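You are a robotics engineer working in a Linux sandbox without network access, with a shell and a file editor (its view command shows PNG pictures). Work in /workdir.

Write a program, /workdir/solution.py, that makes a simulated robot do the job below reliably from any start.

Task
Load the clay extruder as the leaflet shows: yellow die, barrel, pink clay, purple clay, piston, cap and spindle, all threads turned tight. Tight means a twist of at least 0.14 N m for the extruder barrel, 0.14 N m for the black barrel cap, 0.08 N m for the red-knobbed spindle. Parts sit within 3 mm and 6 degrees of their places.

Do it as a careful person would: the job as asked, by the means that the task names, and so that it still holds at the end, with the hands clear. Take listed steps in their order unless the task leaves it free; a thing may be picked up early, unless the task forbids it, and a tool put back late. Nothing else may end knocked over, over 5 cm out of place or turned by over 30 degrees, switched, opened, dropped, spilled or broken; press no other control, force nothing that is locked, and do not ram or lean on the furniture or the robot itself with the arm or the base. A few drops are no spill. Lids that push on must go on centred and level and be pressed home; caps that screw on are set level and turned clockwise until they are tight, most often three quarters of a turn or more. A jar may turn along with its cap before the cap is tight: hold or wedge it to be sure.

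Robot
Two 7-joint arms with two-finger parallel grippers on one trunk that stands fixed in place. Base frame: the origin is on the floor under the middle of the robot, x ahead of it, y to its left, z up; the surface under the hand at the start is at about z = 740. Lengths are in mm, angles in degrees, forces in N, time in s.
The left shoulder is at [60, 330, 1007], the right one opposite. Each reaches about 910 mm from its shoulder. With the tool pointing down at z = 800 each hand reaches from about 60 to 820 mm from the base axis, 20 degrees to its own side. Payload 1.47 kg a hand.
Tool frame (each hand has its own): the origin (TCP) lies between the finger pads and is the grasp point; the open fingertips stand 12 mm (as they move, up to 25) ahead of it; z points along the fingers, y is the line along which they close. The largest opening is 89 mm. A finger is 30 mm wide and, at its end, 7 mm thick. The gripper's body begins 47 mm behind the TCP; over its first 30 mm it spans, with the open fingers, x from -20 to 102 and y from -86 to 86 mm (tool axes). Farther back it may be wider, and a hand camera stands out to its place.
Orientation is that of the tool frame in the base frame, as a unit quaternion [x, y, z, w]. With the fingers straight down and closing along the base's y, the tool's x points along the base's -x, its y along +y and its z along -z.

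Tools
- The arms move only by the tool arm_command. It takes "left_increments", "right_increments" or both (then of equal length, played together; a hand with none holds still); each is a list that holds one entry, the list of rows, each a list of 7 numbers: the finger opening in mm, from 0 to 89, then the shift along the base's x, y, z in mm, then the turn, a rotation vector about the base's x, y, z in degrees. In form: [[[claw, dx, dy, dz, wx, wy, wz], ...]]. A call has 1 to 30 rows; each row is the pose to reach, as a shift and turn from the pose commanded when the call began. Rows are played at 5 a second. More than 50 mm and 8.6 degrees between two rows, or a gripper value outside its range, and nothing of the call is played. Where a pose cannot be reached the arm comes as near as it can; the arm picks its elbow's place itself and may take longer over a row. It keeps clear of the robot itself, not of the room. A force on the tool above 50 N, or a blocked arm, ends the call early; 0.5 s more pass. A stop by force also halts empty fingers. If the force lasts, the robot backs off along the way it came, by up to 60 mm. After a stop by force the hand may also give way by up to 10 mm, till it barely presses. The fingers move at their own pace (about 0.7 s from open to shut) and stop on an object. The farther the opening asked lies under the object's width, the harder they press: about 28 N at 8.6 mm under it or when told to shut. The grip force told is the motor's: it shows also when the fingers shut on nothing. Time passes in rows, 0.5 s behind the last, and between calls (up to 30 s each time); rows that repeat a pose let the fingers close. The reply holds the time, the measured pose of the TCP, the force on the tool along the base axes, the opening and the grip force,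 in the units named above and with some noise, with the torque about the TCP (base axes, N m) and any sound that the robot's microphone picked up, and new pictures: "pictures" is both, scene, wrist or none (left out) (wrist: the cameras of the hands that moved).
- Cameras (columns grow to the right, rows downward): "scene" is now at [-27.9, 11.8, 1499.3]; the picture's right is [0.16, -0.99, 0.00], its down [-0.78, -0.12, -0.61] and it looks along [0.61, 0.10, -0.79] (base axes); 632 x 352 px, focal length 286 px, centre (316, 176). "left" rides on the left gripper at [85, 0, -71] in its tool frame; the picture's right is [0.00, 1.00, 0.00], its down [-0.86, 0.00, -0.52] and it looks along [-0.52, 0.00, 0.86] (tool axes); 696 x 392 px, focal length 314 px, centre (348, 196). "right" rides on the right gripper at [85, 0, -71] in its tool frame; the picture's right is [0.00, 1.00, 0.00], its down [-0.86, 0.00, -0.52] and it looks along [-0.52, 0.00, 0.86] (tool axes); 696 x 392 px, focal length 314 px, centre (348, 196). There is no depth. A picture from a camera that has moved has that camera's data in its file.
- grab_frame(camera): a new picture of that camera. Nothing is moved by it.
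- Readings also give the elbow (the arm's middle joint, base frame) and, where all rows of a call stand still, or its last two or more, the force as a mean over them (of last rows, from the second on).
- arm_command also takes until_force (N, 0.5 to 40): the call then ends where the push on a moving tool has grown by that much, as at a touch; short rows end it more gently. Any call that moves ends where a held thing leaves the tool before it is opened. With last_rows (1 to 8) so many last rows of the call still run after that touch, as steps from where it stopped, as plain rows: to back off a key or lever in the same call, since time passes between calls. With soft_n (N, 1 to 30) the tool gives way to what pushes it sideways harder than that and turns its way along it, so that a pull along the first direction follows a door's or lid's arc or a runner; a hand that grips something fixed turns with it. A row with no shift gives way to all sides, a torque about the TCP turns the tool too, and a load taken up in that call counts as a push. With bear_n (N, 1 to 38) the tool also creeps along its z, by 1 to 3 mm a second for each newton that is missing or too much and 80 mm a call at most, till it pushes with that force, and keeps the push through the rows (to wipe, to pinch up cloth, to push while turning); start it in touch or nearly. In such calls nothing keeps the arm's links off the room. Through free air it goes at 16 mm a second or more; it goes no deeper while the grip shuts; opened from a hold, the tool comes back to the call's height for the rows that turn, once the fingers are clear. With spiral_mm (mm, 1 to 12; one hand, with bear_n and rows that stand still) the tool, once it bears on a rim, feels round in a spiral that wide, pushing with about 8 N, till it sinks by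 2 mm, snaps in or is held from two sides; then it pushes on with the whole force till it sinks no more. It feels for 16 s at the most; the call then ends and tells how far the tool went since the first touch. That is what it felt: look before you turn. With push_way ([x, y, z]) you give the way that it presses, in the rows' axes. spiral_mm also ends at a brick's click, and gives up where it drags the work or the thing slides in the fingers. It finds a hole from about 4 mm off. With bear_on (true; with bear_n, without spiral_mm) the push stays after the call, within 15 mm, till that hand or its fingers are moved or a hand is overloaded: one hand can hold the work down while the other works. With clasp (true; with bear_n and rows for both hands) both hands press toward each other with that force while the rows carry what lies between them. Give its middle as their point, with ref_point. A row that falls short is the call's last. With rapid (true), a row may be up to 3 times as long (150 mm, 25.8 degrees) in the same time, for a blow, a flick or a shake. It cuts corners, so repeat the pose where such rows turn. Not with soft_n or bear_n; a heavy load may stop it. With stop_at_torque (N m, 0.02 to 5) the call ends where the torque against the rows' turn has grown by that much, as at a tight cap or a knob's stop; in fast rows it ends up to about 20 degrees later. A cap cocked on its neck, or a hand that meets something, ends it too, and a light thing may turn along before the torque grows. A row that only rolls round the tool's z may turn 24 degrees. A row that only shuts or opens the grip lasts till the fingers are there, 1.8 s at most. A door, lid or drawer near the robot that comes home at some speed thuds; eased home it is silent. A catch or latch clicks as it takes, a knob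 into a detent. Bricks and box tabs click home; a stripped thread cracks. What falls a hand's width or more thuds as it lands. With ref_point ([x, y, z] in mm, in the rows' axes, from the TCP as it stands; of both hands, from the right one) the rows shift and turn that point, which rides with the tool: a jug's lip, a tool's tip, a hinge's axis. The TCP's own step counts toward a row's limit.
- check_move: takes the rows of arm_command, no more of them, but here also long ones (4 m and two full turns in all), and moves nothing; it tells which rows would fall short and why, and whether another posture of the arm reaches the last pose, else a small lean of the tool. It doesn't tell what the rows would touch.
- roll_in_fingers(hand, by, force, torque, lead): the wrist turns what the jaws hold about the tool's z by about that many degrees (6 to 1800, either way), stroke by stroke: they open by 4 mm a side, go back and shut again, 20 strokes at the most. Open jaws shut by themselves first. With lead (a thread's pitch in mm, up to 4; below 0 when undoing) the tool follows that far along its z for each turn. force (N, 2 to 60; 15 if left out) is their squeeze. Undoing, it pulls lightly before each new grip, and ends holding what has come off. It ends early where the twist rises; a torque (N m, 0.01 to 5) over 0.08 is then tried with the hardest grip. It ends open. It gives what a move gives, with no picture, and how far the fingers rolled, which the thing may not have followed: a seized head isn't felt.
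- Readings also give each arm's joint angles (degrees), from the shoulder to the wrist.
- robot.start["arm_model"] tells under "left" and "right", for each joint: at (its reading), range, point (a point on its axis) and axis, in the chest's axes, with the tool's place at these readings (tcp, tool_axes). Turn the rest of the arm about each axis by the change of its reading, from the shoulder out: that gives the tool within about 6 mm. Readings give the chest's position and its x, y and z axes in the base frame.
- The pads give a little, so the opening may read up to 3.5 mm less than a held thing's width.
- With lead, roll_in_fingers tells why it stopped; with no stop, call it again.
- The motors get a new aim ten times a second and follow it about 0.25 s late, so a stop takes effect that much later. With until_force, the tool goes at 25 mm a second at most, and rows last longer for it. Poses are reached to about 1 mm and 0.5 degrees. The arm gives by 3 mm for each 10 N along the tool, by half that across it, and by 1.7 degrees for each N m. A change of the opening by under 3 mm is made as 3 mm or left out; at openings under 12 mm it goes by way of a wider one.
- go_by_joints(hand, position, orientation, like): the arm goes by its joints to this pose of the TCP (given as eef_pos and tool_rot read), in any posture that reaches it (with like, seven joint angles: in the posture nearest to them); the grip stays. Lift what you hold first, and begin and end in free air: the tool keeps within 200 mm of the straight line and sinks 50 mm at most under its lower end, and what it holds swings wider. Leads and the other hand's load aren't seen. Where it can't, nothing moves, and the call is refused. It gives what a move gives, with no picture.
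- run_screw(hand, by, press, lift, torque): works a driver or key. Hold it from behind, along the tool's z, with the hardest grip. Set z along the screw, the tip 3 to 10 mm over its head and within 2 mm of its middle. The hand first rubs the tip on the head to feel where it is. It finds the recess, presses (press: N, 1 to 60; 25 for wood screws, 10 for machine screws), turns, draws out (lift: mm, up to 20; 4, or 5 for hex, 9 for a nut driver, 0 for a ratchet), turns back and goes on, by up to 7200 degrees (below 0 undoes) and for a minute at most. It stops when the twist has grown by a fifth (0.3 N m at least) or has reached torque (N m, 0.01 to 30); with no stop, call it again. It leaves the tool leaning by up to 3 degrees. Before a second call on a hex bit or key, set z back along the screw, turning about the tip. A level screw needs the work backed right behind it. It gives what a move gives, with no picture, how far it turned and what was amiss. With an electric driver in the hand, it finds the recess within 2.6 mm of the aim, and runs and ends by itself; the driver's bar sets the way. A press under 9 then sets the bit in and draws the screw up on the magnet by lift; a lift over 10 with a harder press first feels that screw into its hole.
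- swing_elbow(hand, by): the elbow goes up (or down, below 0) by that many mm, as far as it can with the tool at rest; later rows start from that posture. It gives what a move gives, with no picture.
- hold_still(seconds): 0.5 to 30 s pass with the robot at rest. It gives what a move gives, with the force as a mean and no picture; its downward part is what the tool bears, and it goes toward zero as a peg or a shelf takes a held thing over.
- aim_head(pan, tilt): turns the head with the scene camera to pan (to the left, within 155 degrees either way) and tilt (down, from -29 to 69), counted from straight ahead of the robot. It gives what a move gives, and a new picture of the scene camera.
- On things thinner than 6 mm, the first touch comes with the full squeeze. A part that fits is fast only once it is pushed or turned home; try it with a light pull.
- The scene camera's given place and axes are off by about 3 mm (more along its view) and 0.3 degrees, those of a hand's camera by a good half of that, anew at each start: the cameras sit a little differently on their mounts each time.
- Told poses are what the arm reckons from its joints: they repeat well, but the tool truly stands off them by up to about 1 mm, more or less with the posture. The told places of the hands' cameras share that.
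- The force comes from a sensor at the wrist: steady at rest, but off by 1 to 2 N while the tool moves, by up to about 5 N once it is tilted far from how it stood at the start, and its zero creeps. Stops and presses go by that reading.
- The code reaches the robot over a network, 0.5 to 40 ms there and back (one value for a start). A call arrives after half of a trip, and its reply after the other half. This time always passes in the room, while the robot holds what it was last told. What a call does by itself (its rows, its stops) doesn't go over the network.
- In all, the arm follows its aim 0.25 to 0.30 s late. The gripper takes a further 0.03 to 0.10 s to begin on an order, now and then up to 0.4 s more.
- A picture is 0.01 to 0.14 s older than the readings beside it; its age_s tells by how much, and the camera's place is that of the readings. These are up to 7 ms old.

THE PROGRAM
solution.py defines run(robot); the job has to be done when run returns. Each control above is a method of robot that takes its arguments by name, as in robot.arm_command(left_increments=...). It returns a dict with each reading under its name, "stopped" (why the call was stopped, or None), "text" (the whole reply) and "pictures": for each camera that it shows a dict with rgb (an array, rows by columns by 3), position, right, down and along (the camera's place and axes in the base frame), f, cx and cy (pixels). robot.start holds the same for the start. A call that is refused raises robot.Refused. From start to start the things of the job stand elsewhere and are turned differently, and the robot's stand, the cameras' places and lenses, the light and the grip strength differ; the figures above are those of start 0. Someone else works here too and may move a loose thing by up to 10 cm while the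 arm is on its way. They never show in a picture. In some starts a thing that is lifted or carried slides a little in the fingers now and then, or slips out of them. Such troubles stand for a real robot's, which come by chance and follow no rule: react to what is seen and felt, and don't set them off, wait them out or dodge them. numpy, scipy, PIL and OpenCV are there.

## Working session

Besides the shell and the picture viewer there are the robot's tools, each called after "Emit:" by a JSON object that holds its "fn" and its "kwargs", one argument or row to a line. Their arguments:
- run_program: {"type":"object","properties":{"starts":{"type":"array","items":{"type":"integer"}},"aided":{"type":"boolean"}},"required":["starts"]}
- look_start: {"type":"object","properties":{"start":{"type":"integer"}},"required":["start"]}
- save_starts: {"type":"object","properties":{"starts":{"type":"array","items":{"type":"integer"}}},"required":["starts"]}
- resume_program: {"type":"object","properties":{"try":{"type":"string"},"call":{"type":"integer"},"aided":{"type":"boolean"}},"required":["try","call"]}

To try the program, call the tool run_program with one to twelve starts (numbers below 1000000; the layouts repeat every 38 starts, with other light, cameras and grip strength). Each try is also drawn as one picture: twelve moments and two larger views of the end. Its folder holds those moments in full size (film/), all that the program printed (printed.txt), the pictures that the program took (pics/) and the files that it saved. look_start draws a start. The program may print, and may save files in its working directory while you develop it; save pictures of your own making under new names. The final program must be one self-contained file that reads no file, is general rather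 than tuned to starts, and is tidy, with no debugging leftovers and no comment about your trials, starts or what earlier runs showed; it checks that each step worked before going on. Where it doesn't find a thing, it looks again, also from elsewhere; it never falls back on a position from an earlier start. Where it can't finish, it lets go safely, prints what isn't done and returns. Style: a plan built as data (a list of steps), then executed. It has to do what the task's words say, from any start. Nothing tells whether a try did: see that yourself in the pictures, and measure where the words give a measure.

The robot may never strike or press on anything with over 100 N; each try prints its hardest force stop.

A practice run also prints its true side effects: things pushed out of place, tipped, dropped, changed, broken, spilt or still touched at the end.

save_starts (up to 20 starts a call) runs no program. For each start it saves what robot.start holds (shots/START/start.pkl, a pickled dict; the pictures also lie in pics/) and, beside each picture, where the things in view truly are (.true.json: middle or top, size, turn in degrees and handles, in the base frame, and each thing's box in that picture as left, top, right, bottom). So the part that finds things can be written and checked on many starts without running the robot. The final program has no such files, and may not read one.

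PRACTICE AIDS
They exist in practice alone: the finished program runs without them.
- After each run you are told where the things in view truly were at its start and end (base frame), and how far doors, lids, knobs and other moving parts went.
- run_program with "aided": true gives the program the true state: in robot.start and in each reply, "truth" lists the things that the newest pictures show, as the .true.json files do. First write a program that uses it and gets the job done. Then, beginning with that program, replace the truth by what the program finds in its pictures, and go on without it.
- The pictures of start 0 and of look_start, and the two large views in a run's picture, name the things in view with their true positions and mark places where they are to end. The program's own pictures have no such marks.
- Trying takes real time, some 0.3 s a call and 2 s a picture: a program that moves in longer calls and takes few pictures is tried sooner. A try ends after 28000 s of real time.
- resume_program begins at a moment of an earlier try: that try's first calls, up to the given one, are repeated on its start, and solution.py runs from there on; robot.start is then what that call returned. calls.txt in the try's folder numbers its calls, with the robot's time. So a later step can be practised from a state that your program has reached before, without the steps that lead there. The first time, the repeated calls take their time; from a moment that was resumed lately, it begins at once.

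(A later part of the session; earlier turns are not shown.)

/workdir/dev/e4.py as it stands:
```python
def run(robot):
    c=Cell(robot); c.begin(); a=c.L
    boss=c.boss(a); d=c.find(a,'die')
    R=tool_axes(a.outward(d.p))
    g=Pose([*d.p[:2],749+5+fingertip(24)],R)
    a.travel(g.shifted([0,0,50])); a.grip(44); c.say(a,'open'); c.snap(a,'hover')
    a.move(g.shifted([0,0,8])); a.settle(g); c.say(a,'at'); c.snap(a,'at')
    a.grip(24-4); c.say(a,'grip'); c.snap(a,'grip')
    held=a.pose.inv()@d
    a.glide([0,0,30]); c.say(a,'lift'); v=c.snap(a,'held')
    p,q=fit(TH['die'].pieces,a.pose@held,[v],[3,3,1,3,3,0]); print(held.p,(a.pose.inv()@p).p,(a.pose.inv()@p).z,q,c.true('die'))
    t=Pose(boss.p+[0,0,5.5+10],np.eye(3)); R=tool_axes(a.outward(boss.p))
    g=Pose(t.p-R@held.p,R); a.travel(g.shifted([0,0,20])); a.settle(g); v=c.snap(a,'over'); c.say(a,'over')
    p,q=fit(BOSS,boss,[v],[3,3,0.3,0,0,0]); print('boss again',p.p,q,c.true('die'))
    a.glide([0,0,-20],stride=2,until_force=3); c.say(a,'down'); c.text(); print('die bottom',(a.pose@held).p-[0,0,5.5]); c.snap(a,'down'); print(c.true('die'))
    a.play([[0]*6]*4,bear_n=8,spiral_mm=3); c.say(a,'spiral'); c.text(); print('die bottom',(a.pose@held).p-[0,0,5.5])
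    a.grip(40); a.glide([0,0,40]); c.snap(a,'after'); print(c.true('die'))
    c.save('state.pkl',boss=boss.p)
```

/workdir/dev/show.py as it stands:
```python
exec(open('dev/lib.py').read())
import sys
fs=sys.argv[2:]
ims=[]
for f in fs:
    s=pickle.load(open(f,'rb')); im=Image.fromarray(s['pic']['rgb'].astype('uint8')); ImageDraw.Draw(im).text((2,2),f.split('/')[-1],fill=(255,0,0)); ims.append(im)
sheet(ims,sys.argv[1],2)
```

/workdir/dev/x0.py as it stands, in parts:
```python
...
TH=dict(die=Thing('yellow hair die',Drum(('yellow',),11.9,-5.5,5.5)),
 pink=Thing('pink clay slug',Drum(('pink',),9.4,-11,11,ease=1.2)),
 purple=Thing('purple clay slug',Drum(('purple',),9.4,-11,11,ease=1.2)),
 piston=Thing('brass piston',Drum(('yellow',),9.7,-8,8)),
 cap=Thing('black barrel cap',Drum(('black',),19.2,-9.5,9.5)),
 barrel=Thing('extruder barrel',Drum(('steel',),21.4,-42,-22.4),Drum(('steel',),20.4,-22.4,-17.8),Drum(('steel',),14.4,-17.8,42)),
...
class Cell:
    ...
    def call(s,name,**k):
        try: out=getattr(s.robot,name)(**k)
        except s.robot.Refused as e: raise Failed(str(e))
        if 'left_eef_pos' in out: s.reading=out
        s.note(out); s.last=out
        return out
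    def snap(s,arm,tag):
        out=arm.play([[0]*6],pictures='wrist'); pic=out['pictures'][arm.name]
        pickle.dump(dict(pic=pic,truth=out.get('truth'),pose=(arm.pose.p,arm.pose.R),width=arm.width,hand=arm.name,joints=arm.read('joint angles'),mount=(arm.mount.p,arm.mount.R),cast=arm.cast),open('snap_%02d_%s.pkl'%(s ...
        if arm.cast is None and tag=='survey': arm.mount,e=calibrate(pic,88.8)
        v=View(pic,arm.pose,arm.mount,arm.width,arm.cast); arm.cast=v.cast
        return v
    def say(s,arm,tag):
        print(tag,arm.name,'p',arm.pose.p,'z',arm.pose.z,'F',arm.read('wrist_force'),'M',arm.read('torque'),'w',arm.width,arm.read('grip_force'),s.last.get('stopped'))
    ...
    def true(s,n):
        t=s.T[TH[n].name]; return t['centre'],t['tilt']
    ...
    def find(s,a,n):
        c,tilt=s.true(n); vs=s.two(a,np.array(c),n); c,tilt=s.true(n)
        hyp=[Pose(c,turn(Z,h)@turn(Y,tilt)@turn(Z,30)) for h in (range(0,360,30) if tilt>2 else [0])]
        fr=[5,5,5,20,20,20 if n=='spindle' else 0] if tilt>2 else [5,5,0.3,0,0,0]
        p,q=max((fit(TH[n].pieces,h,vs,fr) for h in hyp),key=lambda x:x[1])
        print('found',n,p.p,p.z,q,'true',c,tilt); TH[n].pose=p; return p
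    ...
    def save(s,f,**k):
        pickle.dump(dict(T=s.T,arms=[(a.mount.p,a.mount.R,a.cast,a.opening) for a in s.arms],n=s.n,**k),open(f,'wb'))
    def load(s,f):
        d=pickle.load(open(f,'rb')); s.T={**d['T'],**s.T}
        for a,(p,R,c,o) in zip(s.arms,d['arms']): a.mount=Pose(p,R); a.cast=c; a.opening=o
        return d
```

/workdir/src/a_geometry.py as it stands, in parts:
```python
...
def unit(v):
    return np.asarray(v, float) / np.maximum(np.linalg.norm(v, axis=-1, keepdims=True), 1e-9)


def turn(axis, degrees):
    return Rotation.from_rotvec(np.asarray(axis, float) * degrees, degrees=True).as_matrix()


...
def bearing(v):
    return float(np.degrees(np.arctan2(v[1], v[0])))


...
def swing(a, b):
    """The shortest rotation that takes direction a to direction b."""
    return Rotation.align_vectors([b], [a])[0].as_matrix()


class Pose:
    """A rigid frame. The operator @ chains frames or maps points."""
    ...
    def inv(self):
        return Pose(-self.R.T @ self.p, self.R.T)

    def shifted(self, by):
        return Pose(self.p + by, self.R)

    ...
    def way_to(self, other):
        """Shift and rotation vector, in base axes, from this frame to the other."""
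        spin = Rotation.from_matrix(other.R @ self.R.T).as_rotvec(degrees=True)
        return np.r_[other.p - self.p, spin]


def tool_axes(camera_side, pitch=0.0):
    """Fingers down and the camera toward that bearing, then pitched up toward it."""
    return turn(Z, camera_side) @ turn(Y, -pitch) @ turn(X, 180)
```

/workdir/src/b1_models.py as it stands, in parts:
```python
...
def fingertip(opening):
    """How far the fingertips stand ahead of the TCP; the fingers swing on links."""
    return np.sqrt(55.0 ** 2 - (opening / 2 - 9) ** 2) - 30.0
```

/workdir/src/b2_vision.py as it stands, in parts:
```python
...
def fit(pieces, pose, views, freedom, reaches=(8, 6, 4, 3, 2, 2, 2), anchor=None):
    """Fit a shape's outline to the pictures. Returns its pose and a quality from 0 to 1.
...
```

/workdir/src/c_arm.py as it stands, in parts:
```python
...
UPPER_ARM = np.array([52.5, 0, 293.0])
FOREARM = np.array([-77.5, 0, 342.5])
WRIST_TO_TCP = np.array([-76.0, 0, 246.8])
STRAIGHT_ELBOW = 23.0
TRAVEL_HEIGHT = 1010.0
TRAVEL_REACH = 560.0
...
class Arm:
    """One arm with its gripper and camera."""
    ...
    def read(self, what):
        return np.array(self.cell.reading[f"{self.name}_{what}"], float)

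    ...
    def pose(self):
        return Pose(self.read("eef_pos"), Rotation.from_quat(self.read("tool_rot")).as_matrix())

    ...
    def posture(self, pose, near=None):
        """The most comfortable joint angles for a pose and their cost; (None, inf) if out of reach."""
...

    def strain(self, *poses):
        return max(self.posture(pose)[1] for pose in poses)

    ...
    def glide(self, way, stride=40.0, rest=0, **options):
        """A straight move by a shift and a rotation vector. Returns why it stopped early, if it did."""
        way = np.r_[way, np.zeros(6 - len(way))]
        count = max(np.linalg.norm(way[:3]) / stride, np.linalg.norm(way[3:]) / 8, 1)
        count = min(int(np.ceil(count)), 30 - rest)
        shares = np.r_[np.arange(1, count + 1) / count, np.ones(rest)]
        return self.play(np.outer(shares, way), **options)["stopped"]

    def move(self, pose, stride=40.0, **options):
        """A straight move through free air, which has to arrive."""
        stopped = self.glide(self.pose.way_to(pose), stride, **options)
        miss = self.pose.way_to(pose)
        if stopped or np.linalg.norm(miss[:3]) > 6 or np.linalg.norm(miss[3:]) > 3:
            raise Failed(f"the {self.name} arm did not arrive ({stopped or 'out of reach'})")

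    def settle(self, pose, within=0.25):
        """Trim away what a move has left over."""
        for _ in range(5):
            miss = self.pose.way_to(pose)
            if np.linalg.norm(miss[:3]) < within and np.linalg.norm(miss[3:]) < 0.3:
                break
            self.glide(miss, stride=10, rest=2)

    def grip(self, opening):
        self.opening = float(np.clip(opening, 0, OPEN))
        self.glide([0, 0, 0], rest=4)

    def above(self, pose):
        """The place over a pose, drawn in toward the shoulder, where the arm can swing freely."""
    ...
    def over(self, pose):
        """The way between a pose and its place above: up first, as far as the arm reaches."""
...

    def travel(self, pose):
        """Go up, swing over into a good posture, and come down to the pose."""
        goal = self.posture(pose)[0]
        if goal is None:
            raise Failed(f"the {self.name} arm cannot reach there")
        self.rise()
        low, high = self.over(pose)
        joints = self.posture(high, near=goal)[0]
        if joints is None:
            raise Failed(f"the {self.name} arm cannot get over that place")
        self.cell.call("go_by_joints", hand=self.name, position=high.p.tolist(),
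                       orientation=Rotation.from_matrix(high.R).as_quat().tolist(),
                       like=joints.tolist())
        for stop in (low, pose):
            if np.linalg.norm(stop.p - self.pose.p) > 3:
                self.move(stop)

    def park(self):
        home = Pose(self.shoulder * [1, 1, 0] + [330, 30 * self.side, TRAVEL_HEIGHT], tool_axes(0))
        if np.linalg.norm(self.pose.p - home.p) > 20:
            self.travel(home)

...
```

View /workdir/v/a.png

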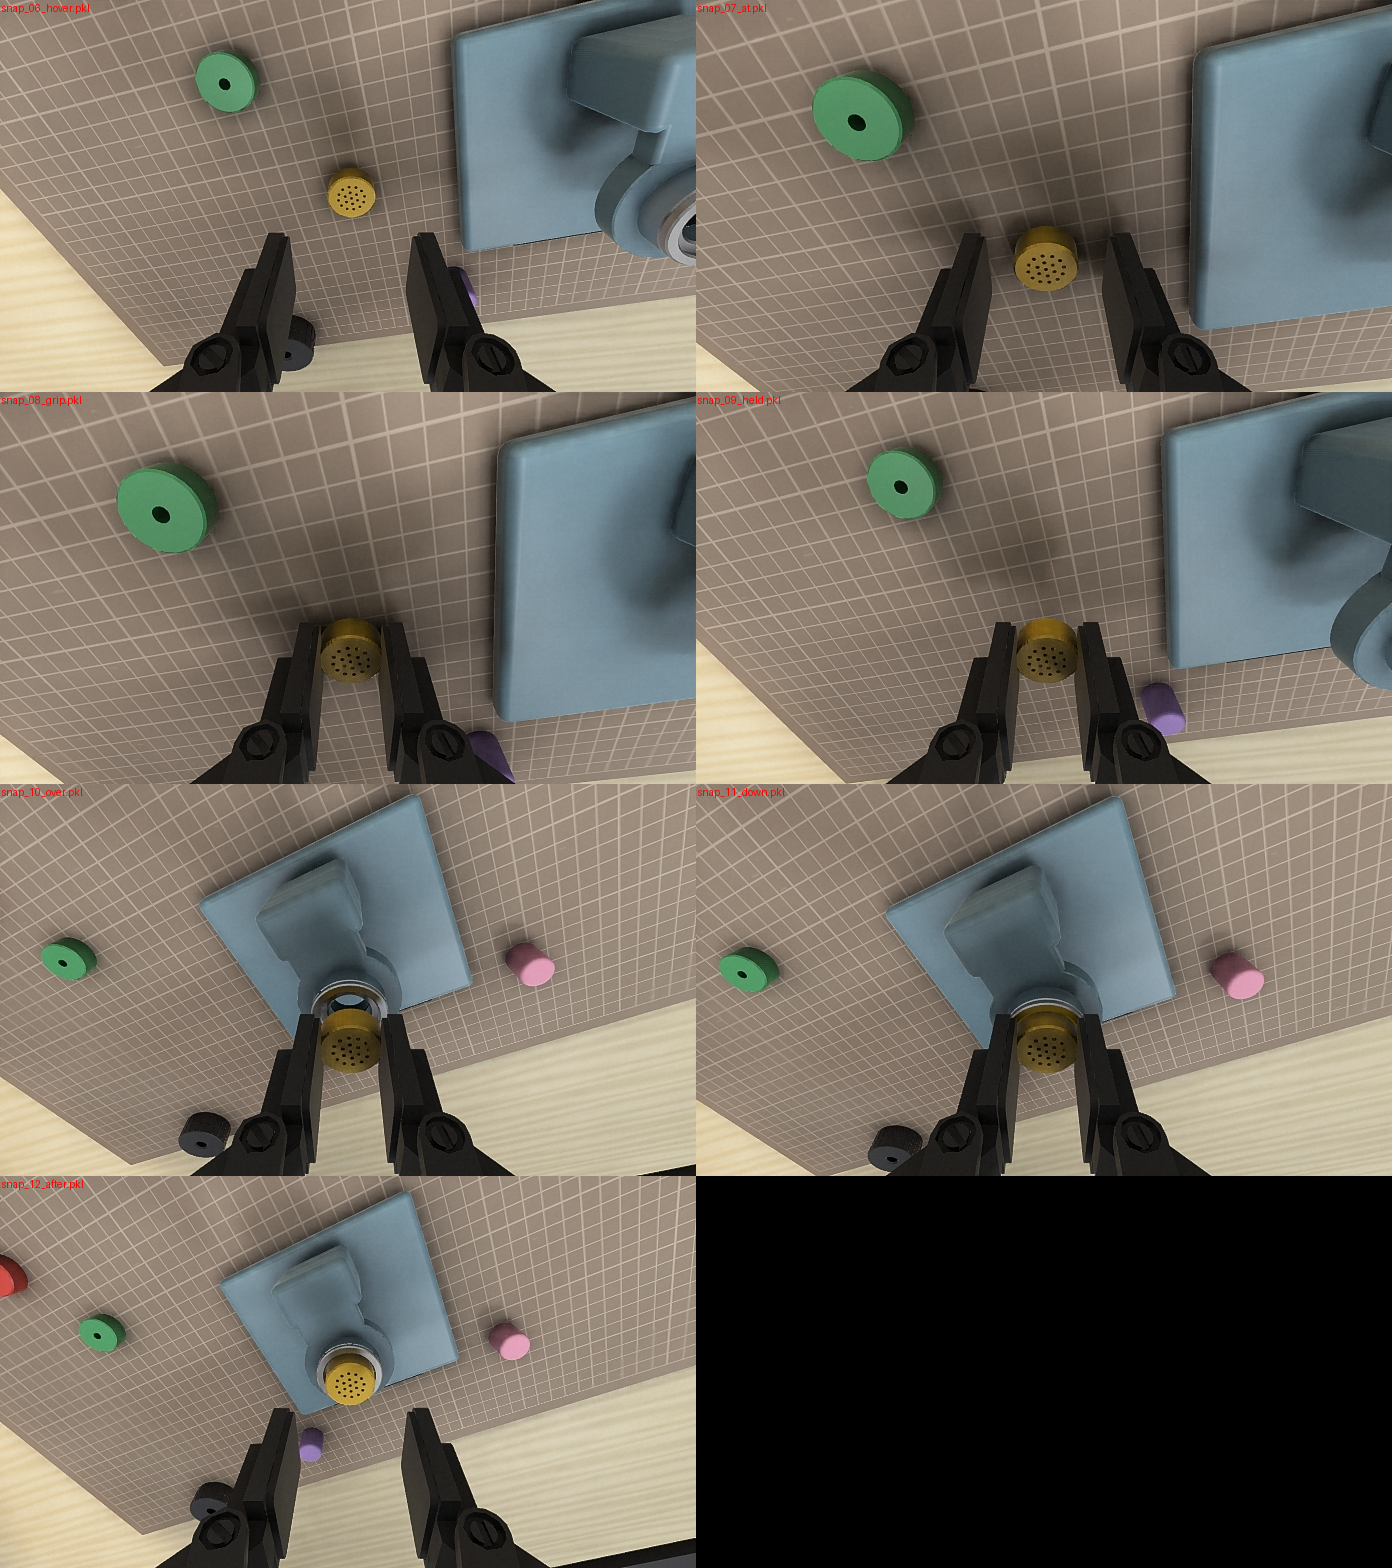

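```bash
cd /workdir; cat >> dev/lib.py <<'E'
class FakeCell:
    def __init__(s,st=0):
        s.reading=pickle.load(open(f'/workdir/shots/{st}/start.pkl','rb')); s.robot=s; s.start=s.reading
E
cat > dev/t.py <<'E'
exec(open('dev/lib.py').read())
c=FakeCell(); L=Arm(c,'left'); R=Arm(c,'right')
for z in (900,960):
 for p in ([400,0],[450,0],[500,0],[450,80],[450,-80]):
  P=np.r_[p,z]
  print(P,'B',[int(min(999,L.strain(Pose(P+[0,0,45],tool_axes(h))))) for h in range(-180,180,45)])
  for flip in (0,180):
    print('   A flip',flip,[int(min(999,R.strain(Pose(P,tool_axes(h,90)@turn(Z,flip))))) for h in range(0,181,15)])
t=time.time(); R.strain(Pose(P,tool_axes(0,90))); print(time.time()-t)
print(R.posture(Pose([450,0,930],tool_axes(75,90))),R.posture(Pose([450,0,930],tool_axes(75,90)@turn(Z,180))))
print(R.limits)
E
python dev/t.py
```

```text
[400   0 900] B [1, 4, 6, 3, 1, 4, 6, 38]
   A flip 0 [52, 53, 64, 85, 64, 49, 52, 47, 35, 33, 37, 46, 999]
   A flip 180 [20, 32, 48, 85, 47, 30, 19, 30, 25, 30, 36, 46, 999]
[450   0 900] B [3, 4, 4, 3, 3, 4, 4, 36]
   A flip 0 [46, 51, 64, 77, 61, 47, 49, 42, 34, 36, 46, 999, 999]
   A flip 180 [20, 25, 58, 77, 30, 18, 22, 31, 30, 36, 46, 999, 999]
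[500   0 900] B [8, 7, 6, 6, 6, 7, 6, 36]
   A flip 0 [46, 54, 74, 71, 52, 46, 46, 39, 35, 45, 100, 999, 999]
   A flip 180 [21, 24, 74, 69, 21, 21, 26, 33, 35, 45, 100, 999, 999]
[450  80 900] B [11, 9, 9, 8, 9, 9, 9, 22]
   A flip 0 [44, 48, 61, 97, 65, 49, 43, 46, 35, 40, 58, 999, 999]
   A flip 180 [24, 22, 42, 97, 52, 21, 23, 30, 35, 40, 58, 999, 999]
[450 -80 900] B [8, 8, 7, 8, 8, 8, 7, 52]
   A flip 0 [50, 64, 77, 65, 58, 54, 51, 37, 33, 35, 42, 70, 999]
   A flip 180 [32, 48, 77, 52, 39, 19, 26, 22, 27, 33, 42, 70, 999]
[400   0 960] B [2, 8, 8, 7, 2, 8, 8, 37]
   A flip 0 [38, 44, 56, 999, 55, 42, 38, 33, 24, 24, 31, 40, 98]
   A flip 180 [18, 36, 45, 999, 45, 37, 15, 17, 19, 24, 31, 40, 98]
[450   0 960] B [2, 4, 4, 3, 2, 4, 4, 35]
   A flip 0 [33, 41, 71, 83, 49, 36, 34, 29, 23, 30, 40, 97, 999]
   A flip 180 [17, 27, 59, 83, 29, 15, 20, 21, 23, 30, 40, 97, 999]
[500   0 960] B [7, 6, 6, 5, 6, 6, 6, 36]
   A flip 0 [31, 41, 69, 67, 40, 31, 32, 24, 28, 39, 82, 999, 999]
   A flip 180 [18, 20, 69, 67, 18, 17, 24, 24, 28, 39, 82, 999, 999]
[450  80 960] B [9, 4, 3, 1, 2, 4, 3, 22]
   A flip 0 [31, 32, 47, 66, 54, 37, 31, 30, 28, 34, 47, 999, 999]
   A flip 180 [18, 17, 40, 70, 50, 18, 20, 30, 28, 34, 47, 999, 999]
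[450 -80 960] B [7, 7, 7, 7, 7, 7, 7, 53]
   A flip 0 [43, 56, 999, 61, 49, 41, 39, 25, 23, 27, 36, 58, 999]
   A flip 180 [37, 48, 999, 51, 38, 26, 23, 19, 21, 27, 36, 58, 999]
0.0010237693786621094
(array([  90.91,   34.07,  -72.39,  148.26,  136.42,  101.18, -144.  ]), np.float64(41.65012885312727)) (array([ 16.7 ,  11.2 ,   1.41, 145.18, 120.75,  77.14,  20.  ]), np.float64(16.303628420964962))
[[-175.  175.]
 [-116.  118.]
 [-175.  175.]
 [  23.  181.]
 [-175.  175.]
 [ -95.  178.]
 [-175.  175.]]
```

```bash
cd /workdir; cat >> dev/x0.py <<'E'
def quat(R): return Rotation.from_matrix(R).as_quat().tolist()
def check(c,a,pose):
    way=a.pose.way_to(pose); n=int(max(2,np.linalg.norm(way[:3])/8)); n=min(n,30)
    out=c.robot.check_move(**{a.name+'_increments':[[[a.opening,*map(float,way*k/n)] for k in range(1,n+1)]]}); print('check',out['text'][:600])
E
cat > dev/e5.py <<'E'
def run(robot):
    c=Cell(robot); S=c.load('/workdir/runs/009_start37/state.pkl'); A,B=c.R,c.L
    B.grip(89); B.park()
    b=c.find(A,'barrel')
    x=-b.z; y=unit(np.cross(-Z,x)); R=np.c_[x,y,np.cross(x,y)]
    g=Pose(b@[0,0,-1],R); g=g.shifted(-g.z*(fingertip(28)-12)); print('strain',A.strain(g))
    A.travel(g.shifted(-g.z*60)); A.grip(55); c.snap(A,'hover')
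    A.move(g.shifted(-g.z*8)); A.settle(g); c.say(A,'at'); A.grip(0); c.say(A,'grip'); c.snap(A,'grip')
    held=A.pose.inv()@b
    A.glide([0,0,40]); v=c.snap(A,'held'); c.say(A,'lift')
    p,q=fit(TH['barrel'].pieces,A.pose@held,[v],[3,1,3,5,5,0]); h2=A.pose.inv()@p; print(held.p,held.z,h2.p,h2.z,q)
    H=Pose([450,0,960],tool_axes(90,90)@turn(Z,180))
    A.travel(H); A.settle(H); c.say(A,'H'); v=c.snap(A,'H'); b=A.pose@h2; print(b.p,b.z,c.true('barrel'))
    g=Pose(b@[0,0,18+fingertip(28)],tool_axes(-90+180)); print(B.strain(g),B.strain(Pose(g.p,tool_axes(-90))),B.strain(Pose(g.p,tool_axes(0))))
    g=Pose(g.p,tool_axes(0))
    B.travel(g.shifted([0,0,70])); B.grip(50); c.say(B,'over'); v=c.snap(B,'over')
    p,q=fit(TH['barrel'].pieces,b,[v],[3,3,1,2,2,0]); print('B sees',p.p,p.z,q)
    check(c,B,g)
    c.save('state.pkl',boss=S['boss'],b=(b.p,b.R),p=(p.p,p.R))
    g=Pose(p@[0,0,18+fingertip(28)],g.R)
    B.move(g.shifted([0,0,8]),stride=15); B.settle(g); c.say(B,'at'); c.snap(B,'at'); c.snap(A,'at')
    B.grip(0); c.say(B,'grip'); c.say(A,'grip'); c.snap(B,'grip')
    A.grip(60); A.glide(-A.pose.z*100); c.say(B,'alone'); vb=c.snap(B,'alone'); va=c.snap(A,'alone')
    for vs in ([vb],[va],[va,vb]):
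        p2,q=fit(TH['barrel'].pieces,p,vs,[3,3,3,5,5,0]); h=B.pose.inv()@p2; print('in B',h.p,h.z,q)
    print(c.true('barrel'),p2.p)
    c.save('state.pkl',boss=S['boss'],h=(h.p,h.R))
E
./mk dev/x0.py dev/e5.py
```

```text
584 solution.py
```

Emit:
{"fn": "resume_program", "kwargs": {
  "try": "009_start37",
  "call": 50,
  "aided": true
}}

```text
start 37: the program crashed; ended at 90 s after 10 calls; force stops 0; side effects: none; picture: runs/010_start37/film.png
truly, at the start (base frame, mm): yellow hair die middle [575.0, 216.0, 754.0], turned 58.0 degrees; pink clay slug middle [527.0, 6.0, 760.0], turned 91.0 degrees; purple clay slug middle [498.0, 168.0, 760.0], turned -104.0 degrees; brass piston middle [462.0, -154.0, 757.0], turned -100.0 degrees; extruder barrel middle [715.0, -67.0, 768.0], turned 112.0 degrees; black barrel cap middle [467.0, 286.0, 758.0], turned 116.0 degrees; red-knobbed spindle middle [627.0, -169.0, 760.0], turned -37.0 degrees; extruder stand middle [581.0, 100.0, 783.0], turned -90.0 degrees; brown work board middle [595.0, 100.0, 759.0], turned -90.0 degrees
truly, at the end (base frame, mm): yellow hair die middle [575.0, 100.0, 819.0], turned 43.0 degrees; pink clay slug middle [527.0, 6.0, 760.0], turned 91.0 degrees; purple clay slug middle [498.0, 168.0, 760.0], turned -104.0 degrees; brass piston middle [462.0, -154.0, 757.0], turned -100.0 degrees; extruder barrel middle [715.0, -67.0, 768.0], turned 112.0 degrees; black barrel cap middle [467.0, 286.0, 758.0], turned 116.0 degrees; red-knobbed spindle middle [627.0, -169.0, 760.0], turned -37.0 degrees; extruder stand middle [581.0, 100.0, 783.0], turned -90.0 degrees; brown work board middle [595.0, 100.0, 759.0], turned -90.0 degrees; extruder leaflet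 middle [886.0, 74.0, 873.0], turned -89.0 degrees; green rope die middle [640.0, 255.0, 754.0], turned -90.0 degrees; red ribbon die middle [695.0, 285.0, 754.0], turned -90.0 degrees; clay doughnut middle [540.0, 680.0, 749.0], turned 90.0 degrees
found barrel [715.08 -66.42 768.73] [ 0.72  0.68 -0.11] 0.8075926459939448 true [715.0, -67.0, 768.0] 96
strain inf
Traceback (most recent call last):
  File "solution.py", line 564, in run
    A.travel(g.shifted(-g.z*60)); A.grip(55); c.snap(A,'hover')
    ~~~~~~~~^^^^^^^^^^^^^^^^^^^^
  File "solution.py", line 471, in travel
    raise Failed(f"the {self.name} arm cannot reach there")
<run_path>.Failed: the right arm cannot reach there
```

```bash
cd /workdir; python - <<'E'
s=open('dev/e5.py').read()
s=s.replace("g=Pose(b@[0,0,-1],R); g=g.shifted(-g.z*(fingertip(28)-12)); print('strain',A.strain(g))",
"g=Pose(b@[0,0,-1],R@turn(Y,-18)); g=g.shifted(-g.z*(fingertip(28)-12)); print('strain',A.strain(g),g.z)")
s=s.replace("H=Pose([450,0,960],tool_axes(90,90)@turn(Z,180))","H=min((Pose([450,0,960],turn(Z,k))@h2.inv() for k in range(0,360,15)),key=A.strain); print(H.z,H.x,A.strain(H))")
s=s.replace("g=Pose(g.p,tool_axes(0))","g=min((Pose(g.p,tool_axes(bearing(H.z)+k)) for k in (90,-90)),key=B.strain)")
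open('dev/e5.py','w').write(s)
E
./mk dev/x0.py dev/e5.py
```

```text
584 solution.py
```

Emit:
{"fn": "resume_program", "kwargs": {
  "try": "009_start37",
  "call": 50,
  "aided": true
}}

```text
start 37: the program crashed; ended at 121 s after 29 calls; force stops 0; side effects: barrel is still touched; picture: runs/011_start37/film.png
truly, at the start (base frame, mm): yellow hair die middle [575.0, 216.0, 754.0], turned 58.0 degrees; pink clay slug middle [527.0, 6.0, 760.0], turned 91.0 degrees; purple clay slug middle [498.0, 168.0, 760.0], turned -104.0 degrees; brass piston middle [462.0, -154.0, 757.0], turned -100.0 degrees; extruder barrel middle [715.0, -67.0, 768.0], turned 112.0 degrees; black barrel cap middle [467.0, 286.0, 758.0], turned 116.0 degrees; red-knobbed spindle middle [627.0, -169.0, 760.0], turned -37.0 degrees; extruder stand middle [581.0, 100.0, 783.0], turned -90.0 degrees; brown work board middle [595.0, 100.0, 759.0], turned -90.0 degrees
truly, at the end (base frame, mm): yellow hair die middle [575.0, 100.0, 819.0], turned 43.0 degrees; pink clay slug middle [527.0, 6.0, 760.0], turned 91.0 degrees; purple clay slug middle [498.0, 168.0, 760.0], turned -104.0 degrees; brass piston middle [462.0, -154.0, 757.0], turned -100.0 degrees; extruder barrel middle [582.0, -120.0, 1000.0], turned 124.0 degrees; black barrel cap middle [467.0, 286.0, 758.0], turned 116.0 degrees; red-knobbed spindle middle [627.0, -169.0, 760.0], turned -37.0 degrees; extruder stand middle [581.0, 100.0, 783.0], turned -90.0 degrees; brown work board middle [595.0, 100.0, 759.0], turned -90.0 degrees; green rope die middle [640.0, 255.0, 754.0], turned -90.0 degrees; extruder leaflet middle [886.0, 74.0, 873.0], turned -89.0 degrees; red ribbon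 die middle [695.0, 285.0, 754.0], turned -90.0 degrees; clay doughnut middle [540.0, 680.0, 749.0], turned 90.0 degrees
found barrel [714.83 -66.59 768.12] [ 0.73  0.68 -0.11] 0.7885338023912164 true [715.0, -67.0, 768.0] 96
strain 38.72510211324537 [ 0.15  0.14 -0.98]
at right p [712.1 -68.9 780.8] z [ 0.15  0.14 -0.98] F [ 0.6 -0.1  0.1] M [0.01 0.1  0.02] w 55.0 0.0 None
grip right p [712.4 -68.9 780.5] z [ 0.15  0.14 -0.98] F [0.2 0.2 0. ] M [-0.03  0.06  0.  ] w 28.5 28.3 None
lift right p [712.1 -69.  820.9] z [ 0.15  0.14 -0.98] F [ 0.4  0.6 -0.8] M [-0.1   0.06 -0.01] w 28.5 28.1 None
[-0.77  0.04 12.8 ] [-0.95 -0.    0.31] [-1.51  0.36 12.43] [-0.97 -0.01  0.23] 0.5390625957976279
[ 0.97 -0.02  0.23] [ 0.23 -0.02 -0.97] 20.254067910430106
Traceback (most recent call last):
  File "solution.py", line 514, in call
    try: out=getattr(s.robot,name)(**k)
             ~~~~~~~~~~~~~~~~~~~~~^^^^^
Refused: it found no way there; nothing moved

During handling of the above exception, another exception occurred:

Traceback (most recent call last):
  File "solution.py", line 570, in run
    A.travel(H); A.settle(H); c.say(A,'H'); v=c.snap(A,'H'); b=A.pose@h2; print(b.p,b.z,c.true('barrel'))
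    ~~~~~~~~^^^
  File "solution.py", line 477, in travel
    self.cell.call("go_by_joints", hand=self.name, position=high.p.tolist(),
    ~~~~~~~~~~~~~~^^^^^^^^^^^^^^^^^^^^^^^^^^^^^^^^^^^^^^^^^^^^^^^^^^^^^^^^^^
  File "solution.py", line 515, in call
    except s.robot.Refused as e: raise Failed(str(e))
                                 ^^^^^^^^^^^^^^^^^^^^
<run_path>.Failed: it found no way there; nothing moved
```

```bash
cd /workdir; python - <<'E'
s=open('src/c_arm.py').read()
s=s.replace('''    def strain(self, *poses):''','''    def tool_at(self, joints):
        q = joints * self.signs
        upper = turn(Z, q[0]) @ turn(Y, q[1]) @ turn(Z, q[2])
        forearm = upper @ turn(Y, q[3])
        hand = forearm @ turn(Z, q[4]) @ turn(Y, q[5])
        return Pose(self.shoulder + upper @ UPPER_ARM + forearm @ FOREARM + hand @ WRIST_TO_TCP,
                    hand @ turn(Z, q[6] - 180))

    def strain(self, *poses):''')
open('src/c_arm.py','w').write(s)
E
cat > dev/t.py <<'E'
exec(open('dev/lib.py').read())
c=FakeCell(37); L=Arm(c,'left'); R=Arm(c,'right')
s=pickle.load(open(sorted(glob.glob('runs/011_start37/snap*'))[-1],'rb')); g=Pose(*s['pose']); print(s['joints'],R.tool_at(s['joints']).p,g.p)
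low,high=R.over(g); j0=R.posture(high,near=s['joints'])[0]; print(high.p,j0)
held=Pose([-1.5,0,12.4],swing(Z,[-0.97,0,0.23]))
for k in range(0,360,15):
    H=Pose([450,0,960],turn(Z,k))@held.inv(); j,cst=R.posture(H)
    if j is None: continue
    hi=R.above(H); j1=R.posture(hi,near=j)[0]
    P=np.array([R.tool_at(j0+(j1-j0)*t).p for t in np.linspace(0,1,21)])
    print(round(bearing(H.z)),round(cst),j1.round(),P.min(0).round(),P.max(0).round())
E
python dev/t.py
```

```text
[ 31.1  48.4 -15.2  74.8  20.9  48.5 146. ] [711.67 -69.04 820.05] [712.1 -69.  820.9]
[ 579.81 -121.94 1010.  ] [ 40.33   8.27 -21.47 103.57   9.04  58.15 152.  ]
0 21 [  90.    9.  -22.  144. -114.   89.  -24.] [ 438. -170.  929.] [ 580.   -0. 1010.]
15 31 [ -18.    4.   78.  154. -138.   87.  -20.] [ 439. -211.  924.] [ 580.   -3. 1010.]
30 50 [ 149.   26.  -96.  157. -152.   70.   12.] [ 440. -221.  923.] [ 580.   -6. 1017.]
45 61 [-64.  39.  93. 158. 158.  68. -28.] [ 403. -122.  873.] [ 580.   55. 1010.]
60 36 [-29.  -2.  53. 156. 146.  84.  16.] [ 398. -122.  965.] [ 580.   44. 1021.]
75 19 [ 44.   6. -29. 148. 124.  92.  24.] [ 405. -122.  943.] [ 580.   15. 1010.]
90 23 [ 49.  18. -41. 137. 112. 107.  32.] [ 406. -122.  927.] [ 580.    1. 1010.]
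105 34 [-31.  31.  44. 123.  81.  87.  36.] [ 435. -122.  891.] [ 580.   -8. 1010.]
120 30 [-19.  38.  34. 107.  70.  98.  44.] [ 439. -122.  894.] [ 580.   -6. 1010.]
135 39 [  6.  45.   7.  88.  73. 120.  48.] [ 444. -122.  921.] [ 580.   -2. 1010.]
150 50 [ 11.  57.   5.  66.  71. 133.  56.] [ 451. -122.  927.] [ 580.   13. 1010.]
-75 66 [ 84.  69. -39.  59. -48. 124. -68.] [ 447. -122.  929.] [ 580.   11. 1010.]
-60 43 [ 79.  50. -15.  81. -67. 121. -52.] [ 444. -122.  928.] [ 580.   10. 1010.]
-45 34 [ 80.  38. -11. 100. -76. 112. -44.] [ 442. -122.  923.] [ 580.    8. 1010.]
-30 27 [113.  37. -47. 118. -73.  87. -40.] [ 440. -122.  904.] [ 580.    6. 1010.]
-15 24 [  57.   18.   15.  132. -103.  104.  -32.] [ 439. -156.  918.] [ 580.    3. 1010.]
```

```bash
cd /workdir; python - <<'E'
s=open('src/c_arm.py').read()
old=s[s.index('        self.cell.call("go_by_joints"'):s.index('        for stop in (low, pose):')]
s=s.replace(old,'        self.swing_to(high, joints)\n')
s=s.replace('''    def travel(self, pose):''','''    def swing_to(self, pose, joints):
        """Change to these joint angles in stages that keep the tool on a straight line."""
        here, first = self.pose, self.read("joint angles")
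        change = joints - first
        stages = int(np.ceil(max(abs(change[:6]).max() / 50, abs(change[6]) / 120, 0.1)))
        for share in np.arange(1, stages + 1) / stages:
            like = first + share * change
            stop = self.tool_at(like)
            level = Pose(here.p + share * (pose.p - here.p), stop.R if share < 1 else pose.R)
            found = self.posture(level, near=like)[0]
            if found is not None and abs(found - like).max() < 40:
                stop, like = level, found
            self.cell.call("go_by_joints", hand=self.name, position=stop.p.tolist(),
                           orientation=Rotation.from_matrix(stop.R).as_quat().tolist(),
                           like=like.tolist())

    def travel(self, pose):''')
s=s.replace("TRAVEL_HEIGHT = 1010.0","TRAVEL_HEIGHT = 1030.0")
open('src/c_arm.py','w').write(s)
s=open('dev/e5.py').read()
s=s.replace("key=A.strain); print","key=lambda h:A.strain(h)+abs(bearing(h.z)-80)/2); print")
open('dev/e5.py','w').write(s)
E
./mk dev/x0.py dev/e5.py
```

```text
606 solution.py
```

Emit:
{"fn": "resume_program", "kwargs": {
  "try": "009_start37",
  "call": 50,
  "aided": true
}}

```text
start 37: the program ran to its end; ended at 159 s after 61 calls; force stops 0; side effects: barrel is still touched; picture: runs/012_start37/film.png
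truly, at the start (base frame, mm): yellow hair die middle [575.0, 216.0, 754.0], turned 58.0 degrees; pink clay slug middle [527.0, 6.0, 760.0], turned 91.0 degrees; purple clay slug middle [498.0, 168.0, 760.0], turned -104.0 degrees; brass piston middle [462.0, -154.0, 757.0], turned -100.0 degrees; extruder barrel middle [715.0, -67.0, 768.0], turned 112.0 degrees; black barrel cap middle [467.0, 286.0, 758.0], turned 116.0 degrees; red-knobbed spindle middle [627.0, -169.0, 760.0], turned -37.0 degrees; extruder stand middle [581.0, 100.0, 783.0], turned -90.0 degrees; brown work board middle [595.0, 100.0, 759.0], turned -90.0 degrees
truly, at the end (base frame, mm): yellow hair die middle [575.0, 100.0, 819.0], turned 43.0 degrees; pink clay slug middle [527.0, 6.0, 760.0], turned 91.0 degrees; purple clay slug middle [498.0, 168.0, 760.0], turned -105.0 degrees; brass piston middle [462.0, -154.0, 757.0], turned -100.0 degrees; extruder barrel middle [451.0, 0.0, 957.0], turned -117.0 degrees; black barrel cap middle [467.0, 286.0, 758.0], turned 116.0 degrees; red-knobbed spindle middle [627.0, -169.0, 760.0], turned -37.0 degrees; extruder stand middle [581.0, 100.0, 783.0], turned -90.0 degrees; brown work board middle [595.0, 100.0, 759.0], turned -90.0 degrees; green rope die middle [640.0, 255.0, 754.0], turned -90.0 degrees; red ribbon die middle [695.0, 285.0, 754.0], turned -90.0 degrees
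found barrel [715.09 -66.63 768.61] [ 0.73  0.68 -0.11] 0.8319633793612855 true [715.0, -67.0, 768.0] 96
strain 38.64493063037977 [ 0.15  0.14 -0.98]
at right p [713.4 -69.4 781. ] z [ 0.15  0.14 -0.98] F [ 0.2  0.1 -0.1] M [-0.01  0.03  0.  ] w 55.0 0.2 None
grip right p [713.5 -68.9 781.8] z [ 0.15  0.14 -0.98] F [2.3 0.7 2.3] M [ 0.01 -0.05  0.04] w 28.5 27.4 None
lift right p [712.9 -69.6 820.8] z [ 0.15  0.14 -0.98] F [ 0.3  0.2 -1.1] M [-0.03  0.03  0.01] w 28.5 27.6 None
[-0.04  0.5  13.39] [-0.95 -0.    0.31] [-1.06  0.32 14.11] [-0.96 -0.01  0.28] 0.5098802961847004
[0.27 0.92 0.28] [ 0.09  0.27 -0.96] 20.520426981396664
H right p [447.  -12.2 955.4] z [0.27 0.92 0.28] F [ 1.1  0.8 -0.8] M [ 0.03 -0.04  0.14] w 28.5 28.1 None
[450.38   0.5  960.3 ] [-0.  0.  1.] ([451.0, 0.0, 957.0], 1)
4.793077984030501 4.793077984030409 2.757556108211739
over left p [ 450.     0.4 1073.1] z [ 0.  0. -1.] F [ 0.1  0.3 -0.1] M [-0.06  0.01  0.01] w 49.5 0.0 None
B sees [449.45   0.07 959.97] [ 0.06 -0.    1.  ] 0.6787261735172534
check every row is in reach
at left p [ 451.8    0.  1003. ] z [-0. -0. -1.] F [0.2 0.3 0.2] M [-0.06  0.03  0.  ] w 49.5 0.0 None
grip left p [ 452.2   -0.1 1002.1] z [-0. -0. -1.] F [0.4 0.4 0.1] M [-0.21  0.09 -0.15] w 28.5 28.2 None
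grip right p [446.8 -12.2 955.4] z [0.27 0.92 0.28] F [ 0.7  0.4 -0.3] M [ 0.15 -0.12  0.3 ] w 28.5 27.6 None
alone left p [ 452.1   -0.1 1002. ] z [-0. -0. -1.] F [0.1 0.3 0.2] M [-0.04  0.    0.01] w 28.5 27.6 None
in B [-2.86 -0.16 41.38] [ 0.17  0.   -0.99] 0.6057437370364205
in B [-1.23  4.5  44.73] [ 0.03 -0.06 -1.  ] 0.4083910790095834
in B [-1.42 -0.45 41.97] [ 0.1   0.02 -0.99] 0.465624180085991
([451.0, 0.0, 957.0], 0) [450.85   0.75 960.02]
```

```bash
cd /workdir; ls runs/012_start37/snap*; python dev/show.py v/a.png runs/012_start37/snap_0[4-9]*.pkl runs/012_start37/snap_1[01]*.pkl; cut -c1-100 runs/012_start37/calls.txt | tail -62 | awk '{printf "%s:%s ",$1,$2}'
```

```text
runs/012_start37/snap_00_barrel.pkl
runs/012_start37/snap_01_barrel.pkl
runs/012_start37/snap_02_hover.pkl
runs/012_start37/snap_03_grip.pkl
runs/012_start37/snap_04_held.pkl
runs/012_start37/snap_05_H.pkl
runs/012_start37/snap_06_over.pkl
runs/012_start37/snap_07_at.pkl
runs/012_start37/snap_08_at.pkl
runs/012_start37/snap_09_grip.pkl
runs/012_start37/snap_10_alone.pkl
runs/012_start37/snap_11_alone.pkl
50:73.7 51:75.7 52:76.9 53:77.9 54:80.4 55:81.3 56:83.7 57:85.4 58:86.8 59:88.8 60:89.6 61:91.0 62:91.8 63:93.7 64:95.2 65:97.4 66:99.6 67:101.2 68:102.5 69:104.5 70:105.3 71:106.6 72:107.8 73:109.0 74:110.2 75:111.3 76:112.5 77:114.5 78:115.3 79:116.3 80:117.1 81:118.9 82:120.6 83:122.5 84:124.2 85:125.8 86:126.8 87:127.8 88:128.9 89:130.1 90:131.3 91:132.5 92:133.7 93:134.5 94:137.1 95:139.9 96:140.7 97:141.0 98:142.7 99:143.9 100:145.1 101:146.3 102:147.5 103:148.7 104:149.5 105:150.4 106:152.6 107:153.4 108:155.6 109:156.8 110:157.6 111:158.6 
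```

View /workdir/v/a.png

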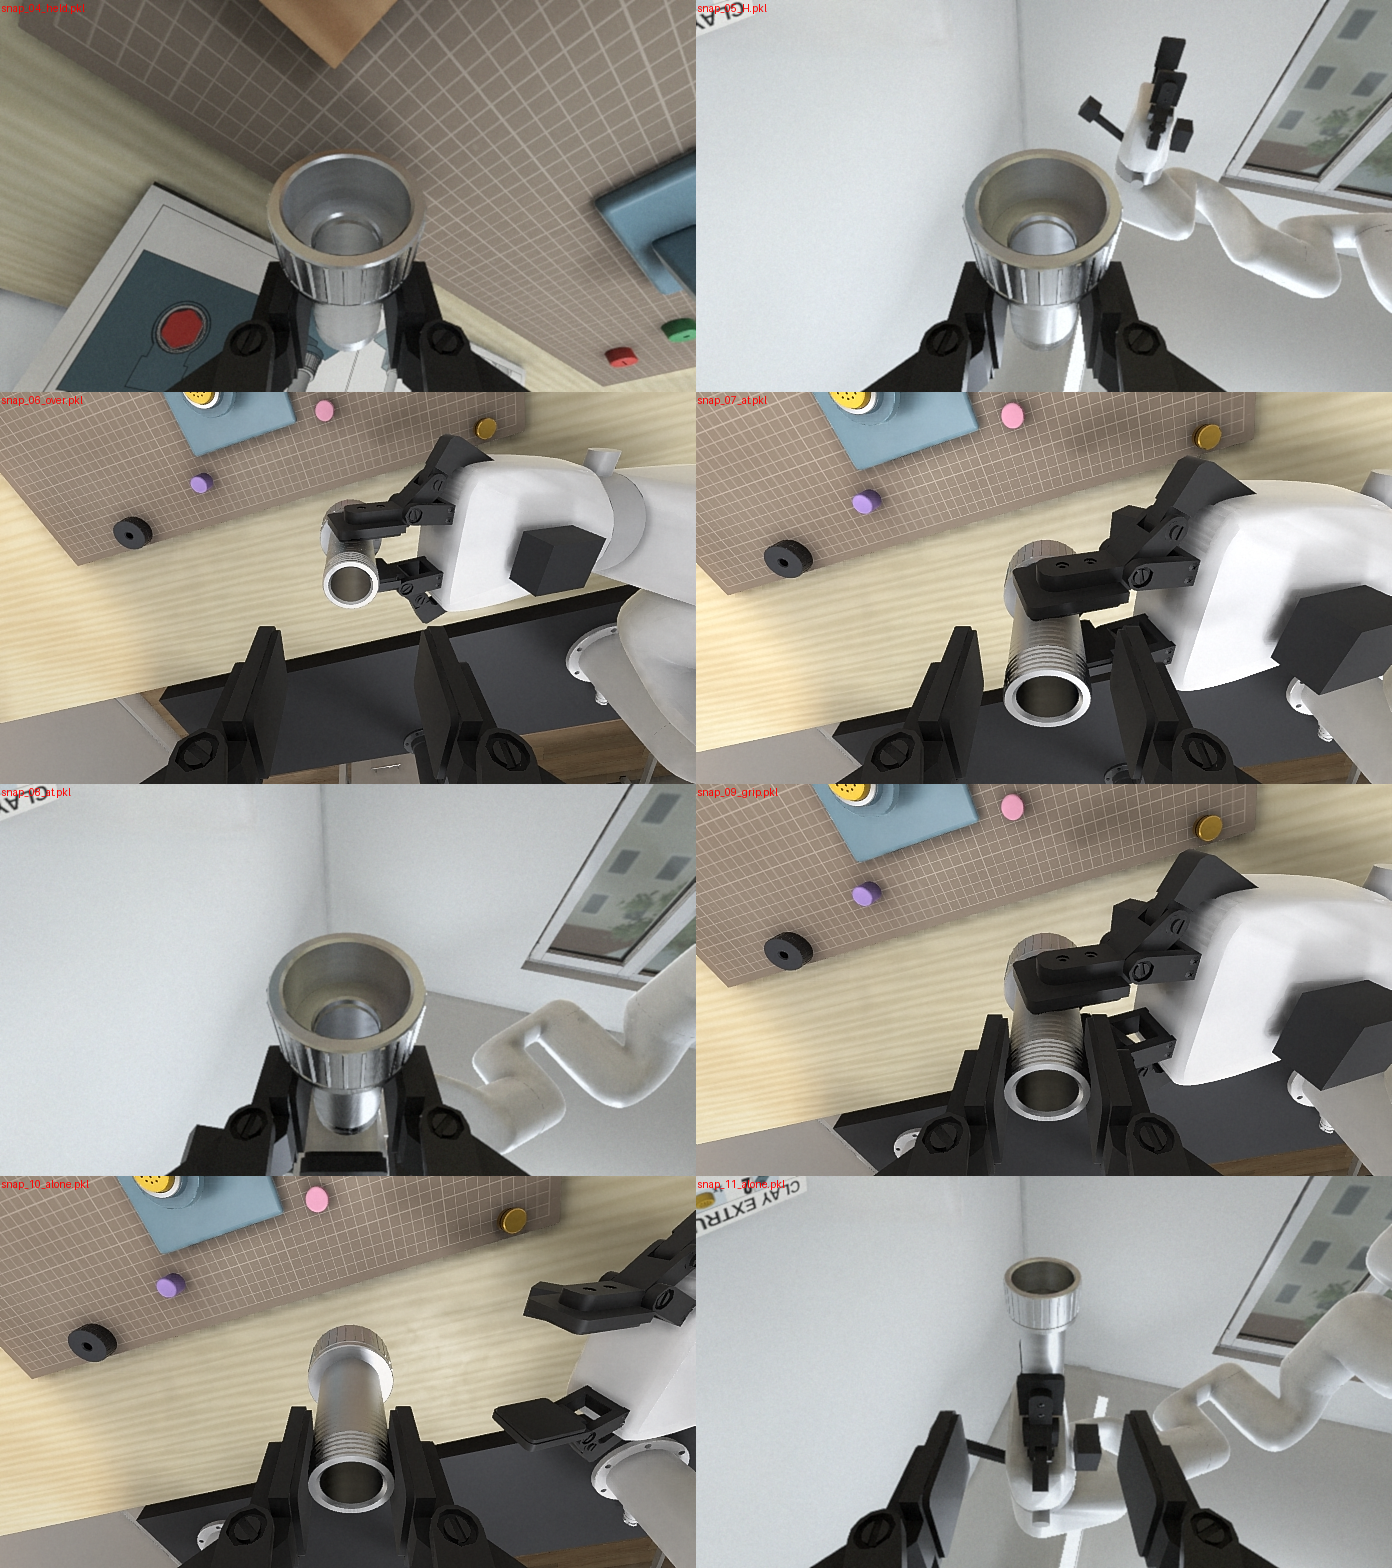

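```bash
cd /workdir; cat > dev/e6.py <<'E'
def run(robot):
    c=Cell(robot); a=c.L
    a.park()
    g=Pose([575,100,900],tool_axes(-25)); a.travel(g.shifted([0,0,40]))
    for k in range(3): c.call('hold_still',seconds=1); print('hold',g.way_to(a.pose))
    cmd=np.zeros(6); base=a.pose
    def st(d,stride=10,rest=2):
        nonlocal cmd
        d=np.r_[d,np.zeros(6-len(d))]; a.glide(d,stride=stride,rest=rest); cmd=cmd+d; print('step',d[:3],'err',base.way_to(a.pose)-cmd)
    st([0,0,-40],40,0); st([0,0,0]); st([0,0,0]); st([0,0,0],rest=10)
    for k in range(4): st([0.5,0,0])
    for k in range(6): st([-0.5,0,0])
    for k in range(4): st([0,0.5,0])
    for k in range(4): st([0,-0.5,0])
    st([0,0,20]); st([0,0,-10]); st([0,0,-10],2); st([0,0,-10],1); st([0,0,30]);st([0,0,-10],2); st([0,0,-5],2)
    for k in range(3):
        a.move(g.shifted([10*k,-10*k,40])); a.move(g)
        for i in range(5):
            m=a.pose.way_to(g); print('  miss',m); a.glide(m,rest=2)
E
./mk dev/x0.py dev/e6.py
```

```text
598 solution.py
```

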